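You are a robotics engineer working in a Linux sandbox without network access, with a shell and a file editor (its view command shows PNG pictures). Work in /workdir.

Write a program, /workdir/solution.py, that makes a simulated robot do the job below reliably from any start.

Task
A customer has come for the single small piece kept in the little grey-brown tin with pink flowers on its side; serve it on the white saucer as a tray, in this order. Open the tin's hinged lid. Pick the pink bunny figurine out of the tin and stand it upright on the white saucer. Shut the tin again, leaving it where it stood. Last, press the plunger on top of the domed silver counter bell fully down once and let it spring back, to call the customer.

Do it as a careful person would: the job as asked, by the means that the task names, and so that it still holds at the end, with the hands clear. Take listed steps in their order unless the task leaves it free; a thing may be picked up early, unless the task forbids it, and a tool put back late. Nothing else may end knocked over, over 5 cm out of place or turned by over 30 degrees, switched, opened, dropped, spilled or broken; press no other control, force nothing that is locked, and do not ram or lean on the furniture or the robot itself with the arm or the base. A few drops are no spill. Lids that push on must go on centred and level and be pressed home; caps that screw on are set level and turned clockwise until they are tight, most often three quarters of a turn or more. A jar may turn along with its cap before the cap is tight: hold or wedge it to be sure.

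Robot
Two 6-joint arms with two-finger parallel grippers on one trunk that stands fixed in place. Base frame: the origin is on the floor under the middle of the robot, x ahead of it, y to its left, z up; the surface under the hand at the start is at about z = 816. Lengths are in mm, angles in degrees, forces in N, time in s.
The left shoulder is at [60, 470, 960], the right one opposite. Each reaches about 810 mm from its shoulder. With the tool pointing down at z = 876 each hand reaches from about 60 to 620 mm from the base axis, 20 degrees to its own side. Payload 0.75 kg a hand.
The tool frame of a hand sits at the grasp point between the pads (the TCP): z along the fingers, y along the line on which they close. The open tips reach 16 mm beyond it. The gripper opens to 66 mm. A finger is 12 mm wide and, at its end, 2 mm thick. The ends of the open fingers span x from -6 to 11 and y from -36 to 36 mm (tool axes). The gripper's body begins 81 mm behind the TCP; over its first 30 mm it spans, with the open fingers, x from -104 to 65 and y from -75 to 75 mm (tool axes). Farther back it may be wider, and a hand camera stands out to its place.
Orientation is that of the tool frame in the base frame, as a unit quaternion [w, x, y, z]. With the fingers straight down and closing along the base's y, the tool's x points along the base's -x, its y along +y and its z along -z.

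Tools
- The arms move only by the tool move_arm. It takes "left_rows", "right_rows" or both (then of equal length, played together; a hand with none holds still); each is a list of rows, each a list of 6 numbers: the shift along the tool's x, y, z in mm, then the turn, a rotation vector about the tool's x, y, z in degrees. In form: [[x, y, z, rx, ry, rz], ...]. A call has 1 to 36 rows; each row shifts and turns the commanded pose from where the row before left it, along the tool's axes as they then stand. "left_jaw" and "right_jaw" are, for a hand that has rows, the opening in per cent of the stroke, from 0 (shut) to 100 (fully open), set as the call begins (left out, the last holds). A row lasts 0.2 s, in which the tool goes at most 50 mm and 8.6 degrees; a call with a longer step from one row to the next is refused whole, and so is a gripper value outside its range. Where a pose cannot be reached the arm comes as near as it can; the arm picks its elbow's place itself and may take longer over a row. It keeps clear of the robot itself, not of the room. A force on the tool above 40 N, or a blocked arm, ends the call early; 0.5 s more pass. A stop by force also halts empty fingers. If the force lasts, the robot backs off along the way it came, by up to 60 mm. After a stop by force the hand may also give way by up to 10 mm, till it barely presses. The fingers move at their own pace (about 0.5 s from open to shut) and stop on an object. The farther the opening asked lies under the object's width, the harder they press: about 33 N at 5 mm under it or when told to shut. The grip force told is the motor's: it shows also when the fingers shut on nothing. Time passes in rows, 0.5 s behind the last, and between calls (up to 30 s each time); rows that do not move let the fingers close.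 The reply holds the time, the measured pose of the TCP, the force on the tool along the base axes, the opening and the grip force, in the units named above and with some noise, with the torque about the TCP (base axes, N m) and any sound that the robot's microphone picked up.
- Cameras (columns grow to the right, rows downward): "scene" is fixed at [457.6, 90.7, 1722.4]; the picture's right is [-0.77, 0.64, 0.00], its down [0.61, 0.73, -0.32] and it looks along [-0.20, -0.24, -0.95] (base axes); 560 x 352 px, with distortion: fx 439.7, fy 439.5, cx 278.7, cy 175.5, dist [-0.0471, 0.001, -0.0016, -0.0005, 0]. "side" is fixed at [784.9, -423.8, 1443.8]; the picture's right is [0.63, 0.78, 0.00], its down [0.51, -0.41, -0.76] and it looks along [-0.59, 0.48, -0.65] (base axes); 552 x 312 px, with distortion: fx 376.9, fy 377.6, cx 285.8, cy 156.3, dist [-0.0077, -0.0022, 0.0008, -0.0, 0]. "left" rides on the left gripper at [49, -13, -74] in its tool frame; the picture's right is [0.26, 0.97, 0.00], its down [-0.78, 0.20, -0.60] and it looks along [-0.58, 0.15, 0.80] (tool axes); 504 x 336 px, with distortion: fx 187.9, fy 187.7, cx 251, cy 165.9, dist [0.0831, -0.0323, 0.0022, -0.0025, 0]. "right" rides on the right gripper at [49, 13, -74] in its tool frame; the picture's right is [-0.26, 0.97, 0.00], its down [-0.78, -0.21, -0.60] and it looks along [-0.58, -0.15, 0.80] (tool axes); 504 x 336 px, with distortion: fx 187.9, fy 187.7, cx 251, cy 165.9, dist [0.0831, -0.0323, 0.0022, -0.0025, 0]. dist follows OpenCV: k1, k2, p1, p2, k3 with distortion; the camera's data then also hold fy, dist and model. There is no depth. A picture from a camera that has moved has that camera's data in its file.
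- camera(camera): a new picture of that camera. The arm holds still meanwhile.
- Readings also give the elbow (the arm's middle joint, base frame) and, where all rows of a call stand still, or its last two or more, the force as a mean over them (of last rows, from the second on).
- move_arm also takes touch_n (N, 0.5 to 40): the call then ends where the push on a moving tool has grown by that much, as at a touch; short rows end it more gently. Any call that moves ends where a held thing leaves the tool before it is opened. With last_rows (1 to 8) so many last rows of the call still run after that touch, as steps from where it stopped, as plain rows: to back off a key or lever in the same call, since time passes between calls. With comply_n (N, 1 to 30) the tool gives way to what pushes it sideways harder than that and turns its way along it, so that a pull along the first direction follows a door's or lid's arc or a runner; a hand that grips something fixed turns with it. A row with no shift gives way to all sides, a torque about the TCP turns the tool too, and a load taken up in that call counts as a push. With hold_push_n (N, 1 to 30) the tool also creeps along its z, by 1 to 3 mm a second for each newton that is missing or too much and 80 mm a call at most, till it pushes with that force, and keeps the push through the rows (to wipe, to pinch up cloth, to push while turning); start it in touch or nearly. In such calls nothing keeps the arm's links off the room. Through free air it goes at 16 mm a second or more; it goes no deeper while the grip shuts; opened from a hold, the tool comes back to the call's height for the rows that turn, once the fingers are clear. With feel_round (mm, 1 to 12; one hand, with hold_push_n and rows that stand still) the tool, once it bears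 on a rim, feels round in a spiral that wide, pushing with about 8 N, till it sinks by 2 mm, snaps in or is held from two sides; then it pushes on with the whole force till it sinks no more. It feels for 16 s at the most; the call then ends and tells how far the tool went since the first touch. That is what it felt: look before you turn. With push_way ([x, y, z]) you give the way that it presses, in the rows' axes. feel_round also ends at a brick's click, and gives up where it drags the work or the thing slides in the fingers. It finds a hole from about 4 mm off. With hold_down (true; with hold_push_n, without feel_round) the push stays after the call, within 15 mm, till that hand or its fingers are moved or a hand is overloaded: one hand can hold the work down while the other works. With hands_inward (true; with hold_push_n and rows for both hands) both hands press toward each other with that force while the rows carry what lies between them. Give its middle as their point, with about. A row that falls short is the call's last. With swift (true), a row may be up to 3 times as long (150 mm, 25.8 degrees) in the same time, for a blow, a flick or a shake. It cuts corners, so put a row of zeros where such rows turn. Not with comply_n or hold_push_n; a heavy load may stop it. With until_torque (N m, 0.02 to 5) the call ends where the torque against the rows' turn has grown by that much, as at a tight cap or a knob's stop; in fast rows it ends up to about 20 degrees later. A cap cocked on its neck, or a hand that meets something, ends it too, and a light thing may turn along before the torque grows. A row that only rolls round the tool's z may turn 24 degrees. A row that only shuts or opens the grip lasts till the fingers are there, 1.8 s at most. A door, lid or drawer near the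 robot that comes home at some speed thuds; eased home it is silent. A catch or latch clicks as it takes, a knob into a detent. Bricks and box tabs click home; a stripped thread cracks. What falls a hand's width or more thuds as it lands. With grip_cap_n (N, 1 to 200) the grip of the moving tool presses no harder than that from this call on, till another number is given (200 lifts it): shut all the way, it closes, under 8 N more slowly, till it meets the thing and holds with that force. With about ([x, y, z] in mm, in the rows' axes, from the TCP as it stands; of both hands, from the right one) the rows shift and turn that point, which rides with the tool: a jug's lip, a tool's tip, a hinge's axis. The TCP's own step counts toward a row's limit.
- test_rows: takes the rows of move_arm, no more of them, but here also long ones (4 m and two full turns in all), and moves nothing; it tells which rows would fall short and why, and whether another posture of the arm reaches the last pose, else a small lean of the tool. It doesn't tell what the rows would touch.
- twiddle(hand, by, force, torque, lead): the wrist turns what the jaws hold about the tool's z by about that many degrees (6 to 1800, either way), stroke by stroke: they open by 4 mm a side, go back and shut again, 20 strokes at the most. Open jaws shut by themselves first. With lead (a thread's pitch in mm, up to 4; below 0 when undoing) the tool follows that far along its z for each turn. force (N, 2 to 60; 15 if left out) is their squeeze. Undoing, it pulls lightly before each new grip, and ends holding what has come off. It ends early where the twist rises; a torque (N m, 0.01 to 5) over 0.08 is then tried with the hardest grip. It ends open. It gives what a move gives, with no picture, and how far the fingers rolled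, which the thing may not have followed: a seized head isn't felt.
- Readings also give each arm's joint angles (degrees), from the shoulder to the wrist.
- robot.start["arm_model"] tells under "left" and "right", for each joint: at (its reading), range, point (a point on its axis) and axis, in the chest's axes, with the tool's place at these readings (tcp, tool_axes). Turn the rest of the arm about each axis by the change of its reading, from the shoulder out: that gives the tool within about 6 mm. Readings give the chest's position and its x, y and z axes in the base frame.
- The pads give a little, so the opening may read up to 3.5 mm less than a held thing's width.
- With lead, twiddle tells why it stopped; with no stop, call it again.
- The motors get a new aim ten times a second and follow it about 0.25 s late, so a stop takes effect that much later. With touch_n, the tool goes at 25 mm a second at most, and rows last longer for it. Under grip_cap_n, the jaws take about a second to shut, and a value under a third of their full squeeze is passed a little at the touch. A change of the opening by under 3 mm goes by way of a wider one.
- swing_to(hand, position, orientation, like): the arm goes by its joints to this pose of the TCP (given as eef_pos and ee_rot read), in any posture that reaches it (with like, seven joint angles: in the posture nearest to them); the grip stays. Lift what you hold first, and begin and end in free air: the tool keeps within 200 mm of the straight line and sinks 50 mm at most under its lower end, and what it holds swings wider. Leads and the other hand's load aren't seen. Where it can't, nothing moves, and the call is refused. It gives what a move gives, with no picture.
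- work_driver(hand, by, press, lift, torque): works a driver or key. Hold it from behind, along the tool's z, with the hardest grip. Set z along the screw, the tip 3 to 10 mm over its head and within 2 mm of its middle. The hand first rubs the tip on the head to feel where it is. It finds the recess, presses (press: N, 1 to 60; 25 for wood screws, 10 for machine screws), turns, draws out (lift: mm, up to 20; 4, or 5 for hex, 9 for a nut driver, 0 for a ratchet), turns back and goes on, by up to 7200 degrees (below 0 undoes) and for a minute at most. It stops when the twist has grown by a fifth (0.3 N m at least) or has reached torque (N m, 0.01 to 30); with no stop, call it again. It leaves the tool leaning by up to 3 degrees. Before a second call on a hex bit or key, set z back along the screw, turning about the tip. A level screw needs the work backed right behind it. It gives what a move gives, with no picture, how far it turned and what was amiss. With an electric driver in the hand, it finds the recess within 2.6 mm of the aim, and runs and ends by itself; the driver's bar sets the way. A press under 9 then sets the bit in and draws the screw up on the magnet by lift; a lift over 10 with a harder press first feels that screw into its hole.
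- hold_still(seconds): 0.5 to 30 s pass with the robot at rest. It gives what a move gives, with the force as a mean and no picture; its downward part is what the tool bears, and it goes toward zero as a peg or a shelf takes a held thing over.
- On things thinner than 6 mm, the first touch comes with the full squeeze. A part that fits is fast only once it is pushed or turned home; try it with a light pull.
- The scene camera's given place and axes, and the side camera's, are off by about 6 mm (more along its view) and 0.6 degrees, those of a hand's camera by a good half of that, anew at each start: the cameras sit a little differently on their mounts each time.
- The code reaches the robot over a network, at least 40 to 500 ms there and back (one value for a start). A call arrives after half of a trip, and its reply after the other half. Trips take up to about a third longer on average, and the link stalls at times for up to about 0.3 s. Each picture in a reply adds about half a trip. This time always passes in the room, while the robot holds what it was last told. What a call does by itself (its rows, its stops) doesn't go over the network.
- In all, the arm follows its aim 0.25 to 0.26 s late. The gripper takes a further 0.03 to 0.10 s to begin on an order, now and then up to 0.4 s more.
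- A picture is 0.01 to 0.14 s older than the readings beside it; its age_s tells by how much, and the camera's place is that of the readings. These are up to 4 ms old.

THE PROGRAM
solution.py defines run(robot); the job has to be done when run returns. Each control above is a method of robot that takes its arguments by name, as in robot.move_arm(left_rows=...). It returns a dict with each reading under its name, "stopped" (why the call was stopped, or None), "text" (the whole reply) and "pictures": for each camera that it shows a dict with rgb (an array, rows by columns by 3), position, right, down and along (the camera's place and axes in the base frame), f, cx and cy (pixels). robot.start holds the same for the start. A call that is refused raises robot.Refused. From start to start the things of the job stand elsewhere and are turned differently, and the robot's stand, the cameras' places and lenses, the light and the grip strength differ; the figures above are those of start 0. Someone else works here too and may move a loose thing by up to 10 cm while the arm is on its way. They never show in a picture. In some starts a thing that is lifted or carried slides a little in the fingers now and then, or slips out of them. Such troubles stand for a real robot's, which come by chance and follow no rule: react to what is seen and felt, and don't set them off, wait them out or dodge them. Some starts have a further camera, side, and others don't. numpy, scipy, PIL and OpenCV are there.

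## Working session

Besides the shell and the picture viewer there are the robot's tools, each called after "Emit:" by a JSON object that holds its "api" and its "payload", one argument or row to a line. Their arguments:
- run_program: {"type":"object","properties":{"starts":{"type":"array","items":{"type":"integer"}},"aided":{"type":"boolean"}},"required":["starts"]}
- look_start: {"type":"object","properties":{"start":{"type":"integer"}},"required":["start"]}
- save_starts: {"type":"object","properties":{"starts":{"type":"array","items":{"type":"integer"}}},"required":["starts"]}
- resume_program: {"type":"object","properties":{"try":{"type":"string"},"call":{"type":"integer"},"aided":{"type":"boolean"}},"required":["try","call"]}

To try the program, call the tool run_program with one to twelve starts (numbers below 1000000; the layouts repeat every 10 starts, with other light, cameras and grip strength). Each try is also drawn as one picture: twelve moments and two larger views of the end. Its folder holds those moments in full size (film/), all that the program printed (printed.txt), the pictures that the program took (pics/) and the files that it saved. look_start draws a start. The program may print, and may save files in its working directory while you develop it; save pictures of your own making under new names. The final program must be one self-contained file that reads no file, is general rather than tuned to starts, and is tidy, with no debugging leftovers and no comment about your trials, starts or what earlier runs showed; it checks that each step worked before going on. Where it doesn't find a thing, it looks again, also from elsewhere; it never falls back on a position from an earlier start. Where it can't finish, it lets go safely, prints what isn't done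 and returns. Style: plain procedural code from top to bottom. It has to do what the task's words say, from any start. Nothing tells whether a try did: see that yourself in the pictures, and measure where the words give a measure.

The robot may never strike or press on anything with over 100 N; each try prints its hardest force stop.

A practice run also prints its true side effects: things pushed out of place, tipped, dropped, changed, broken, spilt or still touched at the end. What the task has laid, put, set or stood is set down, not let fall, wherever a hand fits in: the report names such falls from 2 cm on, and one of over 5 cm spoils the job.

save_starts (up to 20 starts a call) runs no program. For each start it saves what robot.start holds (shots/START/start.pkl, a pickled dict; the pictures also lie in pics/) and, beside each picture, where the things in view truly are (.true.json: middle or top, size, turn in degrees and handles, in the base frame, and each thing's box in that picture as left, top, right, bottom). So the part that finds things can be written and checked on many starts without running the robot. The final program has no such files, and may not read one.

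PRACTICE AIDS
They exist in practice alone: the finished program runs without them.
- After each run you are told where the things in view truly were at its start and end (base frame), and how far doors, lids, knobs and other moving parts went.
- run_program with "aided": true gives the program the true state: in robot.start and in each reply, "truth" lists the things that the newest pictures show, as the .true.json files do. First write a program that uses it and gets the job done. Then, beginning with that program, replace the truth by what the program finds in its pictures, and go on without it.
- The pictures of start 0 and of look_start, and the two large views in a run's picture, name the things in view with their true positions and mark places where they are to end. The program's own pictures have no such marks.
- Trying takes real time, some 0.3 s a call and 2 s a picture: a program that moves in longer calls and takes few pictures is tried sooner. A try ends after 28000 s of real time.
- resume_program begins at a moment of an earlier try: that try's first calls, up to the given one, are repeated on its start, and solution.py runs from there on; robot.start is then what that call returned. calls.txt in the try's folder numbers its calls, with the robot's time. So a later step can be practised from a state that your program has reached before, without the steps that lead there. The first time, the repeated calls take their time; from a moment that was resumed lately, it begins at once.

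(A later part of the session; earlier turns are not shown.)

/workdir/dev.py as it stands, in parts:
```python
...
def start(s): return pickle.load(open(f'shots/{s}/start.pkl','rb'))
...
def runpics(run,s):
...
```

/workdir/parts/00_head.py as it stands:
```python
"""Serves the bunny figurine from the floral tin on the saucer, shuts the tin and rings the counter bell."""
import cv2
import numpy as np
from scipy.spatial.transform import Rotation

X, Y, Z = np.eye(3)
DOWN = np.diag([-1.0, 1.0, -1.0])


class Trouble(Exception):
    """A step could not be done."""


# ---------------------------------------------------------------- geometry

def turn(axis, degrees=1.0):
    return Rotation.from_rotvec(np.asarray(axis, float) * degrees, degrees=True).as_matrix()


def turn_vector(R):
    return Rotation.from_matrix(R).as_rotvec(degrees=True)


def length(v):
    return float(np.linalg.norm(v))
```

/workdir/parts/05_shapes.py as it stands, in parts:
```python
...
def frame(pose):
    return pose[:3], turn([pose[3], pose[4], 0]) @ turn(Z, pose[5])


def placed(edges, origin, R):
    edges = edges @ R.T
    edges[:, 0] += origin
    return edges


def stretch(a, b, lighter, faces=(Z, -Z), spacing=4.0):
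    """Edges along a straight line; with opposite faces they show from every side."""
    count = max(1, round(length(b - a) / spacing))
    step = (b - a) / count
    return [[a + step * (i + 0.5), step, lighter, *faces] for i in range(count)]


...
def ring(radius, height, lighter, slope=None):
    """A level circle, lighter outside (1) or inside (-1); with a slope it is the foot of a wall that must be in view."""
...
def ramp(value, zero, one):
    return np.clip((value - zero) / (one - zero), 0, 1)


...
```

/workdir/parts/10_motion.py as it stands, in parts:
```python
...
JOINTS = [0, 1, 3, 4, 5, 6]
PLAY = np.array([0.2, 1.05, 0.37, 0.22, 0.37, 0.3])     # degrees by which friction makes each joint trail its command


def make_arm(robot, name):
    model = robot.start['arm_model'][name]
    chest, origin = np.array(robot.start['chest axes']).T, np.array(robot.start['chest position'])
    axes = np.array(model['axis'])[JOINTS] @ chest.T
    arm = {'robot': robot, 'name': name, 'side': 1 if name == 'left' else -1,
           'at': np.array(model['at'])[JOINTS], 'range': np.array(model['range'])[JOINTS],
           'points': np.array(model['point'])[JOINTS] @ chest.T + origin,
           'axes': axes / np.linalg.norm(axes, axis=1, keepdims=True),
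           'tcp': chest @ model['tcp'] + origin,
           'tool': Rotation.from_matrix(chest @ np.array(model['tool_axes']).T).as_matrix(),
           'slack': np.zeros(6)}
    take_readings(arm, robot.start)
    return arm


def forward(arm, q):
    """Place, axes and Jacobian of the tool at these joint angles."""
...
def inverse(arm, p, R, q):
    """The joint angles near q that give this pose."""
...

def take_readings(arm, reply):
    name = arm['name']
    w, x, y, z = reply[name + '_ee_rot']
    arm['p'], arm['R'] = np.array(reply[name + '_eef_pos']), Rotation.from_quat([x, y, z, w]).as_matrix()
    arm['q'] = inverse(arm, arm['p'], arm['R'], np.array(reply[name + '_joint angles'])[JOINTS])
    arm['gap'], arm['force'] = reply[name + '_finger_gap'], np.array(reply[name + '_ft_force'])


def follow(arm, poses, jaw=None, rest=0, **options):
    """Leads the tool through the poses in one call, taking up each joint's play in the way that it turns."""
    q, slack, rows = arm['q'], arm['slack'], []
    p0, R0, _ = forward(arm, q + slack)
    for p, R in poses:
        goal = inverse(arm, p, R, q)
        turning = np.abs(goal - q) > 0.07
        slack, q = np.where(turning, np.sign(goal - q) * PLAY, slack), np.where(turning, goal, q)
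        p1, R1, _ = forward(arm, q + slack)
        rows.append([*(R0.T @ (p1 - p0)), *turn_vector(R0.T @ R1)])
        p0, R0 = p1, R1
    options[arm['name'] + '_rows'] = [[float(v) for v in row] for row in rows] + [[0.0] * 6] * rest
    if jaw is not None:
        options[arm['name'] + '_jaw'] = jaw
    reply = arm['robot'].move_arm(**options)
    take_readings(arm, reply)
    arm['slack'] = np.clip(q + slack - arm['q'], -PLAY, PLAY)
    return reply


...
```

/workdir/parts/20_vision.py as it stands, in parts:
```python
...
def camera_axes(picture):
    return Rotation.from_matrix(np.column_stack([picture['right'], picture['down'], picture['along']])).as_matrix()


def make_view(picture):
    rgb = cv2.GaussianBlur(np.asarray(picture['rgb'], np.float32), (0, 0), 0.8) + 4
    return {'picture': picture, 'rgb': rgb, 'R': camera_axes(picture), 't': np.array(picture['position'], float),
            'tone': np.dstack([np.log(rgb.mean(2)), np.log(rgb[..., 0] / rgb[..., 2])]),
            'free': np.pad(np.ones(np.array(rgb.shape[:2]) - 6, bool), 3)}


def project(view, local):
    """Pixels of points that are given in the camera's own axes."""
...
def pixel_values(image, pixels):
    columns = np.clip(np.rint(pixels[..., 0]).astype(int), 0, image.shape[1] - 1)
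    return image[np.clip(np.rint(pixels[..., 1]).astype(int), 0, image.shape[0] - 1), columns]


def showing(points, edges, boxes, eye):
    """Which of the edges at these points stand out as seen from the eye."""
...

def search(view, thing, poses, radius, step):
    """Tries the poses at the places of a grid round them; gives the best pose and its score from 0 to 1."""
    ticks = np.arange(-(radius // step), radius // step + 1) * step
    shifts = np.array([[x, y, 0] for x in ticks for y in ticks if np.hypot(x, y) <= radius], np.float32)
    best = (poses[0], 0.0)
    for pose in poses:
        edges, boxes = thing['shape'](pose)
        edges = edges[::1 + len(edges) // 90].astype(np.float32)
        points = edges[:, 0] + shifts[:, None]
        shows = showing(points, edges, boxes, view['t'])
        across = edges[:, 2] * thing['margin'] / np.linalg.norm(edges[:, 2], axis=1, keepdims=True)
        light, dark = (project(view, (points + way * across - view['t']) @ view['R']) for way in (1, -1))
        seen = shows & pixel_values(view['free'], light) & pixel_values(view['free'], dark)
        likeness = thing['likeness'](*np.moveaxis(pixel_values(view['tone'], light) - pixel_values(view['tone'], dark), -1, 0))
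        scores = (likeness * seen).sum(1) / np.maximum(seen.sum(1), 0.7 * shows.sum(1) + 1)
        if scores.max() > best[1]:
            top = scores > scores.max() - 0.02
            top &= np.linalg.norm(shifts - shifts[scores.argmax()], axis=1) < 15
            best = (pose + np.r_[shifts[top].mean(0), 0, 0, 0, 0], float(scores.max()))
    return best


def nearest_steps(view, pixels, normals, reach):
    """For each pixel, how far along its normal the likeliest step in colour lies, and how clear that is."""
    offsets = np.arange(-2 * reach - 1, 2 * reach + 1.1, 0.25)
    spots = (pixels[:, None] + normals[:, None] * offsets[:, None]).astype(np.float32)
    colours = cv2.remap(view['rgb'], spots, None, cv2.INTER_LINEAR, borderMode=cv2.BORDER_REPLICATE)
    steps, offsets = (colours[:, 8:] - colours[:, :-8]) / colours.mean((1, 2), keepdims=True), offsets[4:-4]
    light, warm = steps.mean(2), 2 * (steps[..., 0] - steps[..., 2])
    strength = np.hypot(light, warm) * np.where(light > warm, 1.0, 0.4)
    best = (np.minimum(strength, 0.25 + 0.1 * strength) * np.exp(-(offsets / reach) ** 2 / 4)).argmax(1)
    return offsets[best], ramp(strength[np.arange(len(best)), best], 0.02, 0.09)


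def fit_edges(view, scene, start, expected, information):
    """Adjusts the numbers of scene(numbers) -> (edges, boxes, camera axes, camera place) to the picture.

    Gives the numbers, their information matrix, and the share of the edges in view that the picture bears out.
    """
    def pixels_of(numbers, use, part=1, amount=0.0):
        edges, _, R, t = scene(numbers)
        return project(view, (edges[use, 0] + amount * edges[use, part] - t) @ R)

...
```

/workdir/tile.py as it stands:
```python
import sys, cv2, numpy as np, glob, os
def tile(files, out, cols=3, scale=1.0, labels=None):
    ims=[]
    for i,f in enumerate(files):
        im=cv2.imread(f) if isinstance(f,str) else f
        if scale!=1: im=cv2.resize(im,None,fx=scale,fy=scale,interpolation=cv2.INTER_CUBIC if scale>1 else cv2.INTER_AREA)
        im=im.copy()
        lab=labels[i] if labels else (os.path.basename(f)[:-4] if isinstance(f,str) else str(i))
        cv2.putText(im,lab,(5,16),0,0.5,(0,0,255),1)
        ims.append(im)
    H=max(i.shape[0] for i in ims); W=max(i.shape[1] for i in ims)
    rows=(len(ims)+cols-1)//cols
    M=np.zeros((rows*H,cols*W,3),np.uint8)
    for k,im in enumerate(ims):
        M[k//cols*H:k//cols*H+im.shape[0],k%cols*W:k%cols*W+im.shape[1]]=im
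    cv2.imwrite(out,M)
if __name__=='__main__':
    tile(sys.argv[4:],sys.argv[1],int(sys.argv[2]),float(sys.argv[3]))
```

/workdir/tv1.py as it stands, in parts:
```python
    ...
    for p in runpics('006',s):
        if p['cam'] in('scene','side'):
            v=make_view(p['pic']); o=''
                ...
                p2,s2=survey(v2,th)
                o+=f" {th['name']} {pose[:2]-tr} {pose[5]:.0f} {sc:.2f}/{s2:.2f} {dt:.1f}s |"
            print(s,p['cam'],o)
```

```bash
cd /workdir; python3 - <<'EOF'
s=open('parts/20_vision.py').read()
old=s[s.index("def search("):s.index("def nearest_steps")]
new='''def search(view, thing, poses, radius, step):
    """Tries the poses at the places of a grid round them; gives the best pose and its score from 0 to 1."""
    ticks = np.arange(-(radius // step), radius // step + 1) * step
    shifts = np.array([[x, y, 0] for x in ticks for y in ticks if np.hypot(x, y) <= radius])
    best = (poses[0], 0.0)
    for pose in poses:
        edges, boxes = thing['shape'](pose)
        edges = edges[::1 + len(edges) // 90]
        place, edge = np.nonzero(showing(edges[:, 0] + shifts[:, None], edges, boxes, view['t']))
        rays = edges[edge, 0] + shifts[place] - view['t']
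        across = np.cross(edges[edge, 1], rays)
        sizes = np.linalg.norm(across, axis=1) + 1e-9
        across *= (np.sign((across * edges[edge, 2]).sum(1)) * thing['margin'] / sizes)[:, None]
        sizes /= np.linalg.norm(rays, axis=1)
        light, dark = (project(view, (rays + way * across) @ view['R']) for way in (1, -1))
        seen = pixel_values(view['free'], light) & pixel_values(view['free'], dark)
        likeness = thing['likeness'](*(pixel_values(view['tone'], light) - pixel_values(view['tone'], dark)).T)
        alike, in_view, whole = (np.bincount(place, sizes * part, len(shifts)) for part in (likeness * seen, seen, 1))
        scores = alike / np.maximum(in_view, 0.7 * whole + 1)
        if scores.max() > best[1]:
            top = (scores > scores.max() - 0.02) & (np.linalg.norm(shifts - shifts[scores.argmax()], axis=1) < 15)
            best = (pose + np.r_[shifts[top].mean(0), 0, 0, 0, 0], float(scores.max()))
    return best


'''
open('parts/20_vision.py','w').write(s.replace(old,new))
EOF
sed -i "s/if p\['cam'\] in('scene','side')/if p['cam'] in('scene',)/; s/{sc:.2f}\/{s2:.2f}/{sc:.2f}\/{s2:.2f} {p2[:2]-tr}/" tv1.py; time python3 tv1.py
```

```text
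0 scene  tin [-7.  -5.6] 4 0.70/0.58 [-204.6  -87.8] 4.1s | saucer [-1.8 -7.4] 0 0.92/0.53 [452.86  47.6 ] 0.3s | bell [-7.8 -5.6] 0 0.78/0.47 [ 162.4 -554.6] 2.4s |
1 scene  tin [  7.8 -20. ] 3 0.68/0.49 [-201.   -78.8] 3.9s | saucer [ -0.81 -19.08] 0 1.00/0.53 [251.2 -14. ] 0.3s | bell [  2.53 -17.73] 0 0.65/0.34 [ 357.6 -427.8] 3.0s |
2 scene  tin [ 7.4 -2.4] -4 0.75/0.49 [333.4 272. ] 3.4s | saucer [13.4  -1.34] 0 1.00/0.53 [277.4 -87.2] 0.3s | bell [12.53 -0.4 ] 0 0.83/0.40 [ 176.5 -554.6] 2.3s |
3 scene  tin [-1.  11.2] 0 0.74/0.44 [ 426.2 -237.2] 3.4s | saucer [-0.77 14.62] 0 1.00/0.53 [236.96  33.31] 0.3s | bell [ 0.6 11.6] 0 0.78/0.44 [ 352.07 -435.93] 2.3s |
4 scene  tin [-4.   7.8] -4 0.73/0.48 [486.6 177.6] 3.8s | saucer [-6.63  6.86] 0 1.00/0.50 [233.6  -91.13] 0.3s | bell [-3.4  8. ] 0 0.79/0.32 [-188.3 -277.5] 3.1s |
5 scene  tin [3.93 1.33] 0 0.69/0.41 [434.6  92.8] 3.9s | saucer [ 4.87 -0.66] 0 1.00/0.51 [244.2 -44.8] 0.3s | bell [ 4.2 -2. ] 0 0.80/0.46 [ 360.2 -452.5] 2.8s |
6 scene  tin [ 7.4 -6.8] 0 0.70/0.42 [-197.4  -68.4] 3.9s | saucer [ 6.27 -9.73] 0 1.00/0.54 [206.    58.53] 0.3s | bell [ 5. -6.] 0 0.81/0.35 [ 175.  -562.2] 3.1s |
7 scene  tin [-6.87 -3.47] -4 0.71/0.51 [ 111.  -167.2] 3.5s | saucer [-9.42 -2.88] 0 1.00/0.58 [-164.     4.6] 0.3s | bell [-5.8 -8.9] 0 0.84/0.38 [-242.43 -295.27] 2.4s |
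8 scene  tin [2.2 7.2] -4 0.74/0.60 [-199.4   94.6] 3.5s | saucer [-1.21  7.48] 0 1.00/0.48 [-70.   -7.8] 0.3s | bell [2.8 5.4] 0 0.80/0.34 [-182.  -241.4] 2.8s |
9 scene  tin [-11.8   2. ] 0 0.74/0.38 [254.6 237.6] 3.8s | saucer [-13.07   2.5 ] 0 1.00/0.52 [224.09 -10.51] 0.3s | bell [-15.8   0.2] 0 0.87/0.41 [ 340.2 -445.2] 2.2s |
11 scene  tin [-2.6  4.4] 4 0.75/0.39 [-212.26 -250.17] 3.3s | saucer [-13.08   4.28] 0 1.00/0.51 [232.8  14. ] 0.3s | bell [-7.2  1.6] 0 0.76/0.39 [ 339.2 -453.2] 2.3s |
12 scene  tin [4.8 2.6] -4 0.73/0.37 [ 146.2 -246.2] 3.3s | saucer [ 0.75 -0.14] 0 1.00/0.50 [404.33  52.53] 0.3s | bell [2.8 1.8] 0 0.91/0.43 [ 168.7 -551.6] 2.3s |
real	2m29.713s
user	2m36.027s
sys	0m37.501s
```

```bash
cd /workdir; python3 - <<'EOF'
s=open('parts/10_motion.py').read()
s=s.replace("""           'slack': np.zeros(6)}
    take_readings(arm, robot.start)
    return arm
""","""           'slack': np.zeros(6), 'offset': np.zeros(6)}
    take_readings(arm, robot.start)
    picture = robot.start['pictures'][name]
    arm['camera_axes'] = arm['R'].T @ camera_axes(picture)
    arm['camera_told'] = arm['camera_place'] = arm['R'].T @ (picture['position'] - arm['p'])
    sway = forward(arm, arm['q'])[2][:3] / 8
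    arm['information'] = np.diag(1 / OFFSET_SPREAD ** 2) + sway.T @ sway
    arm['calibrated'] = False
    return arm
""")
s=s.replace("""trail its command
""","""trail its command
OFFSET_SPREAD = np.array([2.0, 1.5, 2.0, 4.0, 3.0, 3.5])  # degrees by which a joint may lie from its reading
""")
s=s.replace("""    arm['p'], arm['R'] = np.array(reply[name + '_eef_pos']), Rotation.from_quat([x, y, z, w]).as_matrix()
    arm['q'] = inverse(arm, arm['p'], arm['R'], np.array(reply[name + '_joint angles'])[JOINTS])
    arm['gap']""","""    arm['q'] = inverse(arm, np.array(reply[name + '_eef_pos']), Rotation.from_quat([x, y, z, w]).as_matrix(),
                       np.array(reply[name + '_joint angles'])[JOINTS])
    update_pose(arm)
    arm['gap']""")
s=s.replace("""def take_readings(""","""def update_pose(arm):
    \"\"\"Where the tool truly is: the joints' readings plus the offsets that the hand's pictures have shown.\"\"\"
    arm['p'], arm['R'], _ = forward(arm, arm['q'] + arm['offset'])


def take_readings(""")
s=s.replace("goal = inverse(arm, p, R, q)\n","goal = inverse(arm, p, R, q + arm['offset']) - arm['offset']\n")
open('parts/10_motion.py','w').write(s)
EOF
cat > parts/25_look.py <<'EOF'

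# ---------------------------------------------------------------- looking with a hand's camera

def finger_corners(gap, side, back):
    """The tip's two corners and the points so far behind them along the finger's edges, in the tool's axes."""
    front, rear = np.array([9.7, gap / 2 + 0.15, 16]), np.array([-0.5, gap / 2, 16])
    corners = [front + back * np.array([0.18, 0.5, -1]), front, rear, rear + back * np.array([-0.37, 0.1, -1])]
    return np.array(corners) * [1, side, 1]


def calibrate(arm, view):
    """Finds from the fingertips' outline where the camera truly sits on the hand."""
    edges = []
    for side in (1, -1):
        a, b, c, d = finger_corners(arm['gap'], side, 22)
        edges += stretch(a, b, X, spacing=2) + stretch(b, c, Z, spacing=2) + stretch(c, d, -X, spacing=2)
    edges, told = np.array(edges), arm['camera_told']
    fits = [fit_edges(view, lambda place: (edges, [], arm['camera_axes'], place), told + [x, y, 0], told, np.eye(3) / 16)
            for x in (0, -4, 4) for y in (0, -4, 4)]
    place, _, support = max(fits, key=lambda fit: fit[2])
    if support > 0.75:
        arm['camera_place'], arm['calibrated'] = place, True


def hand_camera(arm, offset):
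    p, R, _ = forward(arm, arm['q'] + offset)
    return R @ arm['camera_axes'], p + R @ arm['camera_place']


def hand_view(arm):
    """A new picture from the hand, with its fingers blanked out."""
    view = make_view(arm['robot'].camera(camera=arm['name'])['pictures'][arm['name']])
    R = view['R'] @ arm['camera_axes'].T
    q = inverse(arm, view['t'] - R @ arm['camera_told'], R, arm['q'])
    arm['q'], arm['slack'] = q, np.clip(arm['slack'] + arm['q'] - q, -PLAY, PLAY)
    update_pose(arm)
    if not arm['calibrated']:
        calibrate(arm, view)
    fingers = np.zeros(view['free'].shape, np.uint8)
    for side in (1, -1):
        points = np.vstack([finger_corners(arm['gap'], side, back) for back in (20, 40)] + [finger_corners(arm['gap'], side, 70)[3:]])
        points = np.vstack([points, np.array([[20, 40, -32], [10, 90, -40]]) * [1, side, 1] + side * arm['gap'] / 2 * Y])
        pixels = project(view, (points - arm['camera_place']) @ arm['camera_axes'])
        cv2.fillConvexPoly(fingers, cv2.convexHull(pixels.astype(np.int32)), 1)
    view['free'] &= cv2.dilate(fingers, np.ones((9, 9), np.uint8)) == 0
    view['R'], view['t'] = hand_camera(arm, arm['offset'])
    return view


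def fit_thing(arm, view, thing, pose, resting=True):
    """Fits the thing's pose and the arm's joint offsets to a picture; gives the pose, the offsets, their spread, the support."""
    spread = np.array([30, 30, *((1.0, 0.4, 0.4) if resting else (5, 5, 5)), 15, 20 if thing['lid'] else 0.01])
    information = np.diag(np.r_[np.zeros(6), 1 / spread ** 2])
    information[:6, :6] = arm['information']
    expected = np.r_[arm['offset'], pose[:2], TABLE, 0, 0, pose[5:]]
    numbers, total, support = fit_edges(view, lambda n: (*thing['shape'](n[6:]), *hand_camera(arm, n[:6])),
                                        np.r_[arm['offset'], pose], expected, information)
    surprise = (numbers - expected) @ information @ (numbers - expected)
    return numbers[6:], numbers[:6], np.linalg.inv(total)[:6, :6], support - 0.01 * max(0, surprise - 15)


def locate(arm, view, thing, pose, lids=(0,), resting=True):
    """The thing's pose in this view, sought first near the given pose and then farther round; None if it is not there."""
    upright = np.r_[pose[:2], TABLE, 0, 0, pose[5], 0]
    best = fit_thing(arm, view, thing, pose, resting)
    for radius, step, turns in ((36, 4, (-8, 0, 8)), (140, 7, range(-45, 46, 15))):
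        if best[3] < 0.85:
            poses = [upright + [0, 0, 0, 0, 0, t, lid] for t in (turns if thing['turns'] else [0]) for lid in lids]
            guess, _ = search(view, thing, poses, radius, step)
            best = max(best, fit_thing(arm, view, thing, guess, resting), key=lambda fit: fit[3])
    pose, offset, spread, support = best
    print('   seen', thing['name'], np.round(pose, 1), 'support %.2f' % support, 'offset', np.round(offset, 1))  # DEV
    if support < 0.62:
        return None
    arm['offset'], arm['information'] = offset, np.linalg.inv(spread + 0.1 ** 2 * np.eye(6))
    update_pose(arm)
    view['R'], view['t'] = hand_camera(arm, offset)
    return pose

EOF
cat > sim.py <<'EOF'
from dev import *
import time,sys
np.set_printoptions(suppress=True, precision=2, linewidth=200)
import os
exec(''.join(open('parts/'+f).read() for f in sorted(os.listdir('parts')) if f[0].isdigit()))
NAMES={'tin':'floral tin','saucer':'saucer','bell':'counter bell'}
class Fake:
    def __init__(s,st): s.start=st
    def camera(s,camera): return {'pictures':{camera:s.pic}}
def overlay(view,thing,pose,s=2,col=(0,255,0),im=None):
    if im is None:
        im=np.asarray(view['picture']['rgb'])[...,::-1].copy(); im[~view['free']]=im[~view['free']]*0.7+30; im=cv2.resize(im,None,fx=s,fy=s,interpolation=cv2.INTER_CUBIC)
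    if pose is not None:
        e,b=thing['shape'](pose); ok=showing(e[:,0],e,b,view['t'])
        for a in project(view,(e[ok,0]-view['t'])@view['R']): cv2.circle(im,tuple(((a+.5)*s).astype(int)),1,col,-1)
    return im
EOF
cat > tv2.py <<'EOF'
from sim import *
DQ=pickle.load(open('dq.pkl','rb')); _,MD=pickle.load(open('fing3.pkl','rb')); ims=[]; S={'saucer':[], 'bell':[]}
for s in range(10):
    P=runpics('006',s); rb=Fake(P[0]['start']); arms={h:make_arm(rb,h) for h in ('left','right')}
    for p in P:
        if p['cam'] in arms and p['note']!='jaw':
            a=arms[p['cam']]; take_readings(a,p['read']); rb.pic=p['pic']; t0=time.time(); v=hand_view(a)
            th=SAUCER if 'saucer' in p['note'] else BELL if 'bell' in p['note'] else SHUT_TIN
            tr=np.r_[p['truth'][NAMES[th['name']]]['centre'][:2],816,0,0,0,0]
            if p['note']=='far': print(s,p['cam'],'mount',a['calibrated'],a['camera_place']-[49,13*-a['side'],-74.8]-MD[(s,p['cam'])][:3],DQ[(s,p['cam'])]); guess=tr+[12,-10,0,0,0,4,0]
            elif p['note'] in('saucerfar','bellfar'): guess=tr+[12,-10,0,0,0,0,0]
            if th is not SHUT_TIN: S[th['name']].append((dict(a),dict(v),tr,DQ[(s,p['cam'])]))
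            guess=locate(a,v,th,guess)
            # error of the thing's top relative to the hand
            pt,Rt,_=forward(a,a['q']+DQ[(s,p['cam'])]); top=np.array([0,0,60 if th is not SAUCER else 9]); o,R=frame(guess)
            print('     ',p['note'],'rel err',Rt@(a['R'].T@(o+R@top-a['p'])-Rt.T@(tr[:3]+top-pt)),'%.1fs'%(time.time()-t0))
            if s in (3,) : ims.append(overlay(v,th,guess,1))
tile(ims,'viz/a.png',3,1); pickle.dump({k:[({x:y for x,y in a.items() if x!='robot'},v,t,d) for a,v,t,d in l] for k,l in S.items()},open('circ.pkl','wb'))
EOF
time python3 tv2.py > o.txt; head -76 o.txt | paste - - | cut -c1-190 | head -0; grep -v seen o.txt | cut -c1-80| paste - - - - - - - | sed 's/  */ /g; s/rel err//g'; grep -o "seen [a-z]*\|support [0-9.]*" o.txt | paste - - | awk '{a[$2]=a[$2]" "$4} END{for(k in a)print k,a[k]}'
```

```text
0 right mount True [-0.21 0.22 0.49] [-0.18 -0.87 1.09 0.64 -1.03 -0.11]	 far  [ 1.08 -0.32 -0.81] 0.2s	 front  [ 0.14 -0.03 -0.25] 0.1s	 endfar  [ 0.26 4.65 -2.15] 0.1s	 end  [ 0.09 2.53 -0.69] 0.1s	 saucerfar  [-0.3 -1.03 0.37] 0.1s	 saucer  [-1.12 -0.88 0.77] 0.1s
0 left mount True [-0. -0.31 0.01] [-0.84 0.42 -0.55 1.02 1.58 -1.75]	 far  [ 0.17 -0.8 -0.47] 0.2s	 front  [-0.02 -0.21 -0.11] 0.1s	 endfar  [-0.56 -1.3 -1.24] 0.1s	 end  [-0.41 -0.98 -0.8 ] 0.1s	 bellfar  [-0.88 -1.18 -0.27] 0.2s	 bell  [-0.29 -1.13 -0.05] 0.1s
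1 right mount True [-0.39 0.33 0.26] [-0.71 -0.24 0.86 1.4 -0.29 -1.44]	 far  [ 0.61 0.36 -0.49] 0.2s	 front  [0.34 0.32 0.01] 0.1s	 endfar  [-0.45 2.27 -2.14] 0.1s	 end  [-0.27 1.69 -0.6 ] 0.1s	 saucerfar  [-3.17 -1.01 -0.85] 0.1s	 saucer  [-3.38 -0.31 -0.25] 0.1s
1 left mount True [-0.02 -0.4 0.14] [-0.48 -0.7 0.56 1.65 -0.67 0.51]	 far  [ 0.53 -0.01 -1.07] 0.2s	 front  [ 0.23 -0.04 0.06] 0.1s	 endfar  [-0.35 -3.31 -1.74] 0.1s	 end  [ 0.32 -1.92 -0.41] 0.1s	 bellfar  [-0.05 0.27 -0.57] 0.2s	 bell  [-0.14 0.46 0.1 ] 0.1s
2 right mount True [-0.02 0.51 -0.06] [ 0.01 0.95 -1.31 -1.49 2.56 1.89]	 far  [-0.09 0.89 -0.01] 0.3s	 front  [-0.2 0.38 -0.27] 0.1s	 endfar  [-0.12 3.26 -2.27] 0.1s	 end  [-0.82 0.16 -0.25] 0.1s	 saucerfar  [-2.5 0.69 4.15] 0.1s	 saucer  [-2.42 1.19 3.3 ] 0.1s
2 left mount True [-0.09 0.13 -0.06] [ 0.81 -0.62 0.86 -0.9 -2.32 1.77]	 far  [ 0.44 -0.29 -0.77] 0.3s	 front  [ 0.5 -0.52 -0.19] 0.1s	 endfar  [-0.77 -1.44 -1.65] 0.1s	 end  [-0.13 -0. -0.29] 0.1s	 bellfar  [11. 0.44 -0.63] 0.1s	 bell  [1.3 0.34 0.01] 0.2s
3 right mount True [-0.15 0.31 0.26] [ 0.9 -0.99 1.94 -1. -3.5 -0.03]	 far  [ 1.03 0.48 -0.99] 0.3s	 front  [ 0.21 0.31 -0.16] 0.1s	 endfar  [-0.8 4.05 -2.51] 0.1s	 end  [-0.37 1.67 -0.69] 0.1s	 saucerfar  [-0.66 0.14 -1.9 ] 0.1s	 saucer  [-0.98 -0.38 -0.98] 0.1s
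3 left mount True [ 0.08 -0.46 0.49] [ 0.79 0.04 -0.19 -1.77 -0.41 0.09]	 far  [ 0.33 0.22 -0.84] 0.4s	 front  [-0.38 -0.21 -0.55] 0.1s	 endfar  [ 0.28 -1.81 -1.47] 0.1s	 end  [ 0.14 -2.17 -1.07] 0.1s	 bellfar  [ 1.59 1.18 -0.51] 0.2s	 bell  [ 1.46 0.76 -0.21] 0.1s
4 right mount True [-0.06 0.15 0.23] [ 1.15 0.55 -0.7 -3.38 0.88 0.25]	 far  [ 0.15 0.27 -0.21] 0.3s	 front  [ 0.09 0.4 -0.52] 0.1s	 endfar  [ 0.09 2.15 -1.65] 0.1s	 end  [-0.4 1. -0.61] 0.1s	 saucerfar  [-0.87 -0.27 2.3 ] 0.1s	 saucer  [-0.85 0.2 1.99] 0.1s
4 left mount True [-0.01 -0.12 -0.02] [-2.08 -0.88 0.99 5.82 -0.58 1.89]	 far  [ 0.94 -0.67 -1.36] 0.2s	 front  [ 0.78 -0.65 -0.29] 0.1s	 endfar  [-0.95 0.29 -1.03] 0.1s	 end  [-0.17 -0.79 -0.41] 0.1s	 bellfar  [-0.98 -0.84 -1.6 ] 0.2s	 bell  [-0.18 -0.69 -0.68] 0.1s
5 right mount True [-0.3 0.05 0.2 ] [ 2.02 0.13 -0.35 -5.52 -0.3 -1.36]	 far  [ 0.21 0.01 -0.57] 0.3s	 front  [ 0.09 -0.43 -0.36] 0.1s	 endfar  [ 0.25 2.05 -1.54] 0.1s	 end  [ 0.26 1.63 -0.56] 0.1s	 saucerfar  [ 0.17 -0.98 2.98] 0.1s	 saucer  [ 0.41 -0.86 3.12] 0.1s
5 left mount True [ 0. -0.27 0.27] [ 0.14 0.78 -1.24 -2. 1.91 1.47]	 far  [ 0.71 -0.5 -0.1 ] 0.2s	 front  [-0.18 0.31 -0.62] 0.1s	 endfar  [-0.05 -3.14 -1.49] 0.1s	 end  [-0.38 -1.68 -0.88] 0.1s	 bellfar  [ 0.64 -0. 0.47] 0.2s	 bell  [1.03 0.21 0.19] 0.1s
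6 right mount True [-0.09 0.08 0.02] [-0.99 -0.51 0.64 2.27 0.2 -2.93]	 far  [ 1.88 0.89 -0.94] 0.3s	 front  [ 1.14 0.23 -0.25] 0.2s	 endfar  [-1.1 3.3 -0.92] 0.2s	 end  [-0.61 1.66 -0.12] 0.1s	 saucerfar  [-2.57 0.3 0.05] 0.1s	 saucer  [-3.12 -0.77 0.62] 0.1s
6 left mount True [-0.2 -0.2 0.39] [-0.83 -0.25 -0.01 1.73 0.89 -3.2 ]	 far  [ 0.73 -0.54 -0.39] 0.3s	 front  [ 0.12 0.22 -0.38] 0.1s	 endfar  [-0.54 -3.2 -1.69] 0.1s	 end  [ 0.19 -2.13 -0.52] 0.1s	 bellfar  [-0.94 -0.11 -0.83] 0.2s	 bell  [-0.58 0.29 -0.45] 0.1s
7 right mount True [0.02 0.39 0.36] [-1.8 -0.17 -0.29 3.94 2.1 -5.34]	 far  [ 1.19 -0. -0.84] 0.3s	 front  [ 0.42 -0.05 -0.67] 0.1s	 endfar  [-0.08 3.84 -1.03] 0.1s	 end  [-0.3 3.25 -0.59] 0.1s	 saucerfar  [-1.92 0.44 2.51] 0.1s	 saucer  [-1.78 0.91 2.32] 0.1s
7 left mount True [-0.37 -0.13 0.18] [-0.36 -0.37 0.14 0.31 0.2 -1.59]	 far  [ 0.22 -0.63 -0.38] 0.2s	 front  [ 0.21 0.13 -0.15] 0.1s	 endfar  [-0.23 -2.16 -1.63] 0.1s	 end  [ 0.15 -1.58 -0.4 ] 0.1s	 bellfar  [-1.03 0.22 -0.67] 0.2s	 bell  [-0.22 0.37 -0.03] 0.1s
8 right mount True [-0.31 0.29 0.22] [ 0.07 -0.91 0.9 1.06 -1.42 3.41]	 far  [ 1.27 0.68 -1.36] 0.3s	 front  [ 0.94 0.62 -0.53] 0.1s	 endfar  [ 0.43 7.77 -3.73] 0.1s	 end  [-0.27 2.03 -0.33] 0.1s	 saucerfar  [-0.3 -0.07 -0.22] 0.1s	 saucer  [-0.64 -0.79 0.51] 0.1s
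8 left mount True [-0.11 -0.25 -0.48] [ 0.48 0.62 -0.94 -1.84 1.02 -2.91]	 far  [ 0.1 -0.69 -0.07] 0.4s	 front  [-0.13 -0.27 0.15] 0.2s	 endfar  [-0.57 -0.47 -0.67] 0.1s	 end  [-0.46 -0.97 -0.06] 0.1s	 bellfar  [ 0.4 -0.35 0.33] 0.2s	 bell  [ 0.8 -0.19 0.31] 0.1s
9 right mount True [ 0.02 0.24 -0.13] [-0.57 -0.25 0.09 1.2 0.46 -2.65]	 far  [ 0.91 0.08 -0.61] 0.2s	 front  [0.28 0.05 0.06] 0.1s	 endfar  [-0.25 3.08 -1.3 ] 0.1s	 end  [-0.31 2.19 -0.28] 0.1s	 saucerfar  [-1.76 -0.81 2.19] 0.1s	 saucer  [-1.83 -0.12 2.16] 0.1s
9 left mount True [-0.31 -0.48 0.97] [ 0.55 -1.17 1.84 -0.36 -2.77 -3.69]	 far  [ 0.82 0.27 -1.13] 0.4s	 front  [ 0.22 -0.31 -0.16] 0.2s	 endfar  [ 0.22 -5.63 -3.12] 0.1s	 end  [ 0.11 -3.22 -1.17] 0.1s	 bellfar  [ 0.8 1.45 -2.12] 0.2s	 bell  [ 0.61 1.28 -1.6 ] 0.1s
bell  1.00 1.00 1.00 1.00 0.87 1.00 1.00 1.00 1.00 1.00 1.00 1.00 1.00 1.00 1.00 1.00 1.00 1.00 1.00 1.00
tin  1.00 1.00 0.96 0.92 1.00 1.00 0.99 0.99 1.00 1.00 0.96 0.93 1.00 1.00 1.00 1.00 1.00 1.00 0.97 0.95 1.00 1.00 0.99 1.00 1.00 1.00 0.97 0.97 1.00 1.00 1.00 1.00 1.00 1.00 0.97 0.95 1.00 1.00 1.00 1.00 1.00 1.00 0.96 0.94 1.00 1.00 0.99 1.00 1.00 1.00 0.94 0.95 1.00 1.00 0.98 1.00 1.00 1.00 0.96 0.96 1.00 1.00 1.00 0.99 1.00 1.00 0.97 0.96 1.00 1.00 0.95 0.98 1.00 1.00 0.96 0.94 1.00 1.00 0.92 0.98
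saucer  1.00 1.00 1.00 1.00 1.00 1.00 1.00 1.00 1.00 1.00 1.00 1.00 1.00 1.00 1.00 1.00 1.00 1.00 1.00 1.00
real	0m20.574s
user	0m17.060s
sys	0m3.648s
```

View /workdir/viz/a.png

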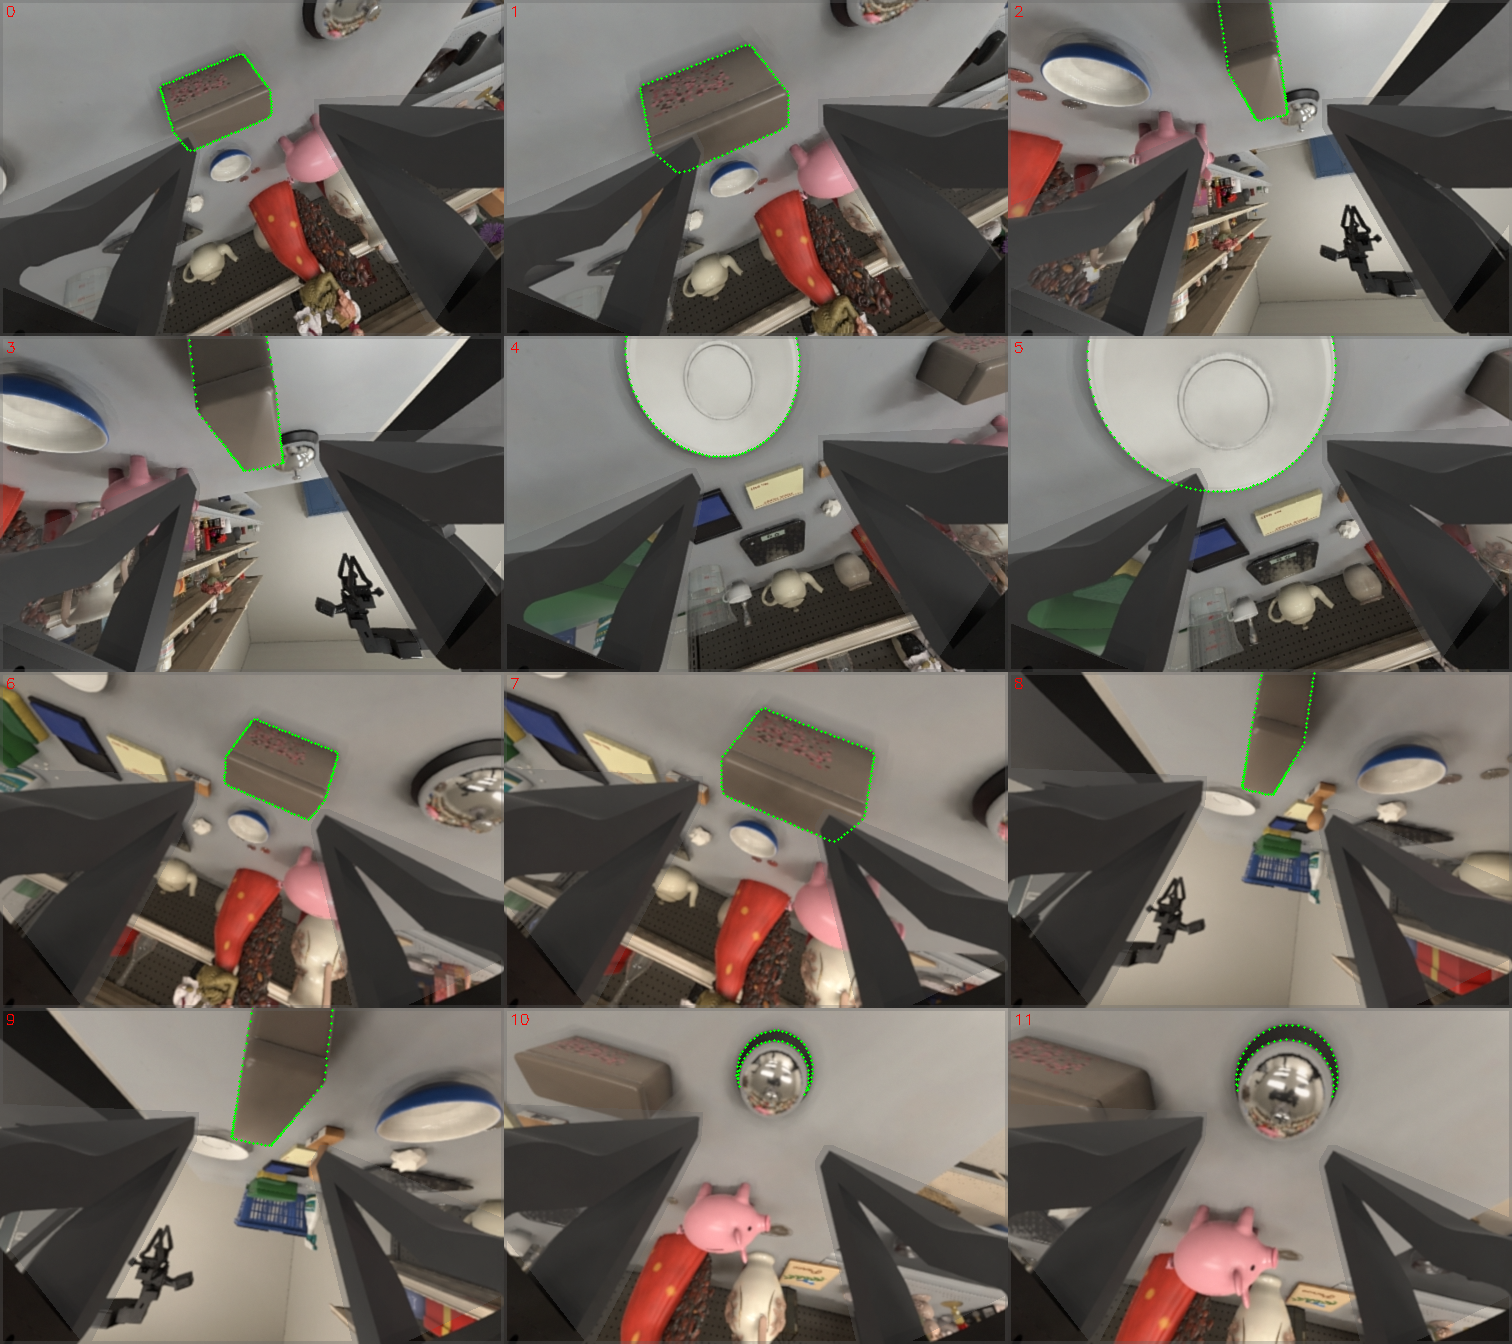

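```bash
cd /workdir; python3 - <<'EOF'
s=open('parts/20_vision.py').read()
old=s[s.index("    strength = np.hypot(light, warm)"):s.index("def fit_edges")]
new='''    strength, rightness = np.hypot(light, warm), np.where(light > warm, 1.0, 0.4)
    best = (rightness * np.minimum(strength, 0.25 + 0.1 * strength) * np.exp(-(offsets / reach) ** 2 / 4)).argmax(1)
    return offsets[best], (rightness * ramp(strength, 0.02, 0.09))[np.arange(len(best)), best]


'''
open('parts/20_vision.py','w').write(s.replace(old,new))
EOF
cat > tv3.py <<'EOF'
from sim import *
S=pickle.load(open('circ.pkl','rb'))
for a,v,tr,dq in S['saucer']:
    R,t=hand_camera(a,dq); out=[]
    for free in ([1,1,0,1],[1,1,1,0]):
        sd=np.where(free,10,.01)
        n,tot,sup=fit_edges(v,lambda n:(placed(ring(74.5,19,-1)*[[1+n[3]/74.5]*2+[1]],tr[:3]+n[:3],np.eye(3)),[],R,t),np.zeros(4),np.zeros(4),np.diag(1/sd**2)); out+=[n,sup]
    print('saucer',*out)
E1=ring(43,0,1,.25);E2=ring(38,17,-1,.25)
for a,v,tr,dq in S['bell']:
    R,t=hand_camera(a,dq)
    sd=np.array([3,3,.01,5,5,5])
    n,tot,sup=fit_edges(v,lambda n:(placed(np.vstack([E1*[[1+n[3]/43]*2+[1]],E2*[[1+n[4]/38]*2+[1+n[5]/17]]]),tr[:3]+n[:3],np.eye(3)),[],R,t),np.zeros(6),np.zeros(6),np.diag(1/sd**2)); print('bell',n,sup)
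EOF
python3 tv3.py
```

```text
saucer [-0.05 -0.97  0.    0.27] 1.0 [-0.36 -1.    0.71  0.  ] 1.0
saucer [-0.47 -0.86 -0.    0.51] 1.0 [-1.01 -0.91  0.88  0.  ] 1.0
saucer [-3.76 -0.92 -0.   -0.33] 1.0 [-3.35 -0.9  -0.85  0.  ] 1.0
saucer [-3.86 -0.35 -0.   -0.34] 1.0 [-3.49 -0.34 -0.58  0.  ] 1.0
saucer [-0.72  0.85  0.    1.7 ] 1.0 [-2.51  0.66  4.41  0.  ] 1.0
saucer [-0.48  1.17  0.    1.95] 1.0 [-2.34  1.08  3.29  0.  ] 1.0
saucer [-1.49  0.22 -0.   -0.69] 1.0 [-0.7   0.28 -1.75 -0.  ] 1.0
saucer [-1.59 -0.05 -0.   -0.46] 1.0 [-1.11 -0.05 -0.78 -0.  ] 1.0
saucer [ 0.32 -0.08  0.    0.96] 1.0 [-0.81 -0.2   2.41  0.  ] 1.0
saucer [0.39 0.15 0.   1.14] 1.0 [-0.89  0.12  1.98  0.  ] 1.0
saucer [ 1.95 -0.86  0.    1.3 ] 1.0 [ 0.39 -0.98  3.25  0.  ] 1.0
saucer [ 2.66 -1.04  0.    1.9 ] 1.0 [ 0.58 -1.01  3.14  0.  ] 1.0
saucer [-2.52  0.37 -0.    0.16] 1.0 [-2.73  0.31  0.41  0.  ] 1.0
saucer [-2.53 -0.68 -0.    0.5 ] 1.0 [-3.11 -0.7   0.85  0.  ] 1.0
saucer [-0.78  0.48  0.    0.94] 1.0 [-1.84  0.31  2.44  0.  ] 1.0
saucer [-0.29  0.73  0.    1.22] 1.0 [-1.53  0.6   2.17  0.  ] 1.0
saucer [-0.44 -0.   -0.   -0.04] 1.0 [-0.4  -0.   -0.07  0.  ] 1.0
saucer [-0.22 -0.62  0.    0.41] 1.0 [-0.68 -0.59  0.72  0.  ] 1.0
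saucer [-0.63 -0.79  0.    0.89] 1.0 [-1.68 -0.9   2.26  0.  ] 1.0
saucer [-0.18 -0.29  0.    1.23] 1.0 [-1.49 -0.42  2.02  0.  ] 1.0
bell [-0.71 -0.94 -0.    0.74 -0.56 -1.57] 1.0
bell [-0.46 -0.9  -0.    0.86 -0.53 -0.84] 1.0
bell [ 0.02  0.49  0.    0.66 -0.46 -1.34] 1.0
bell [ 0.04  0.76  0.    0.92 -0.35 -0.9 ] 1.0
bell [ 0.96 -0.28  0.    0.45 -0.83 -1.38] 1.0
bell [ 1.08  0.13  0.    0.67 -0.67 -0.38] 1.0
bell [ 1.49  1.29  0.    0.36 -0.72 -1.5 ] 1.0
bell [ 1.31  0.98  0.    0.57 -0.54 -0.83] 1.0
bell [-1.63 -0.89 -0.    0.55 -0.75 -1.74] 1.0
bell [-0.65 -0.55 -0.    0.99 -0.49 -0.6 ] 1.0
bell [ 1.14  0.04  0.    0.63 -0.48 -1.36] 1.0
bell [ 1.19  0.34  0.    0.69 -0.47 -0.45] 1.0
bell [-0.95  0.04 -0.    0.57 -0.52 -2.03] 1.0
bell [-0.6   0.5  -0.    0.91 -0.39 -1.56] 1.0
bell [-0.79  0.3  -0.    0.72 -0.44 -2.16] 1.0
bell [-0.16  0.42 -0.    0.81 -0.35 -0.72] 1.0
bell [ 0.52 -0.35  0.    0.46 -0.53 -1.08] 1.0
bell [ 0.93 -0.25  0.    0.83 -0.44 -0.55] 1.0
bell [ 0.37  1.13  0.    0.18 -0.96 -2.06] 1.0
bell [ 0.43  0.94  0.    0.4  -0.77 -2.02] 1.0
```

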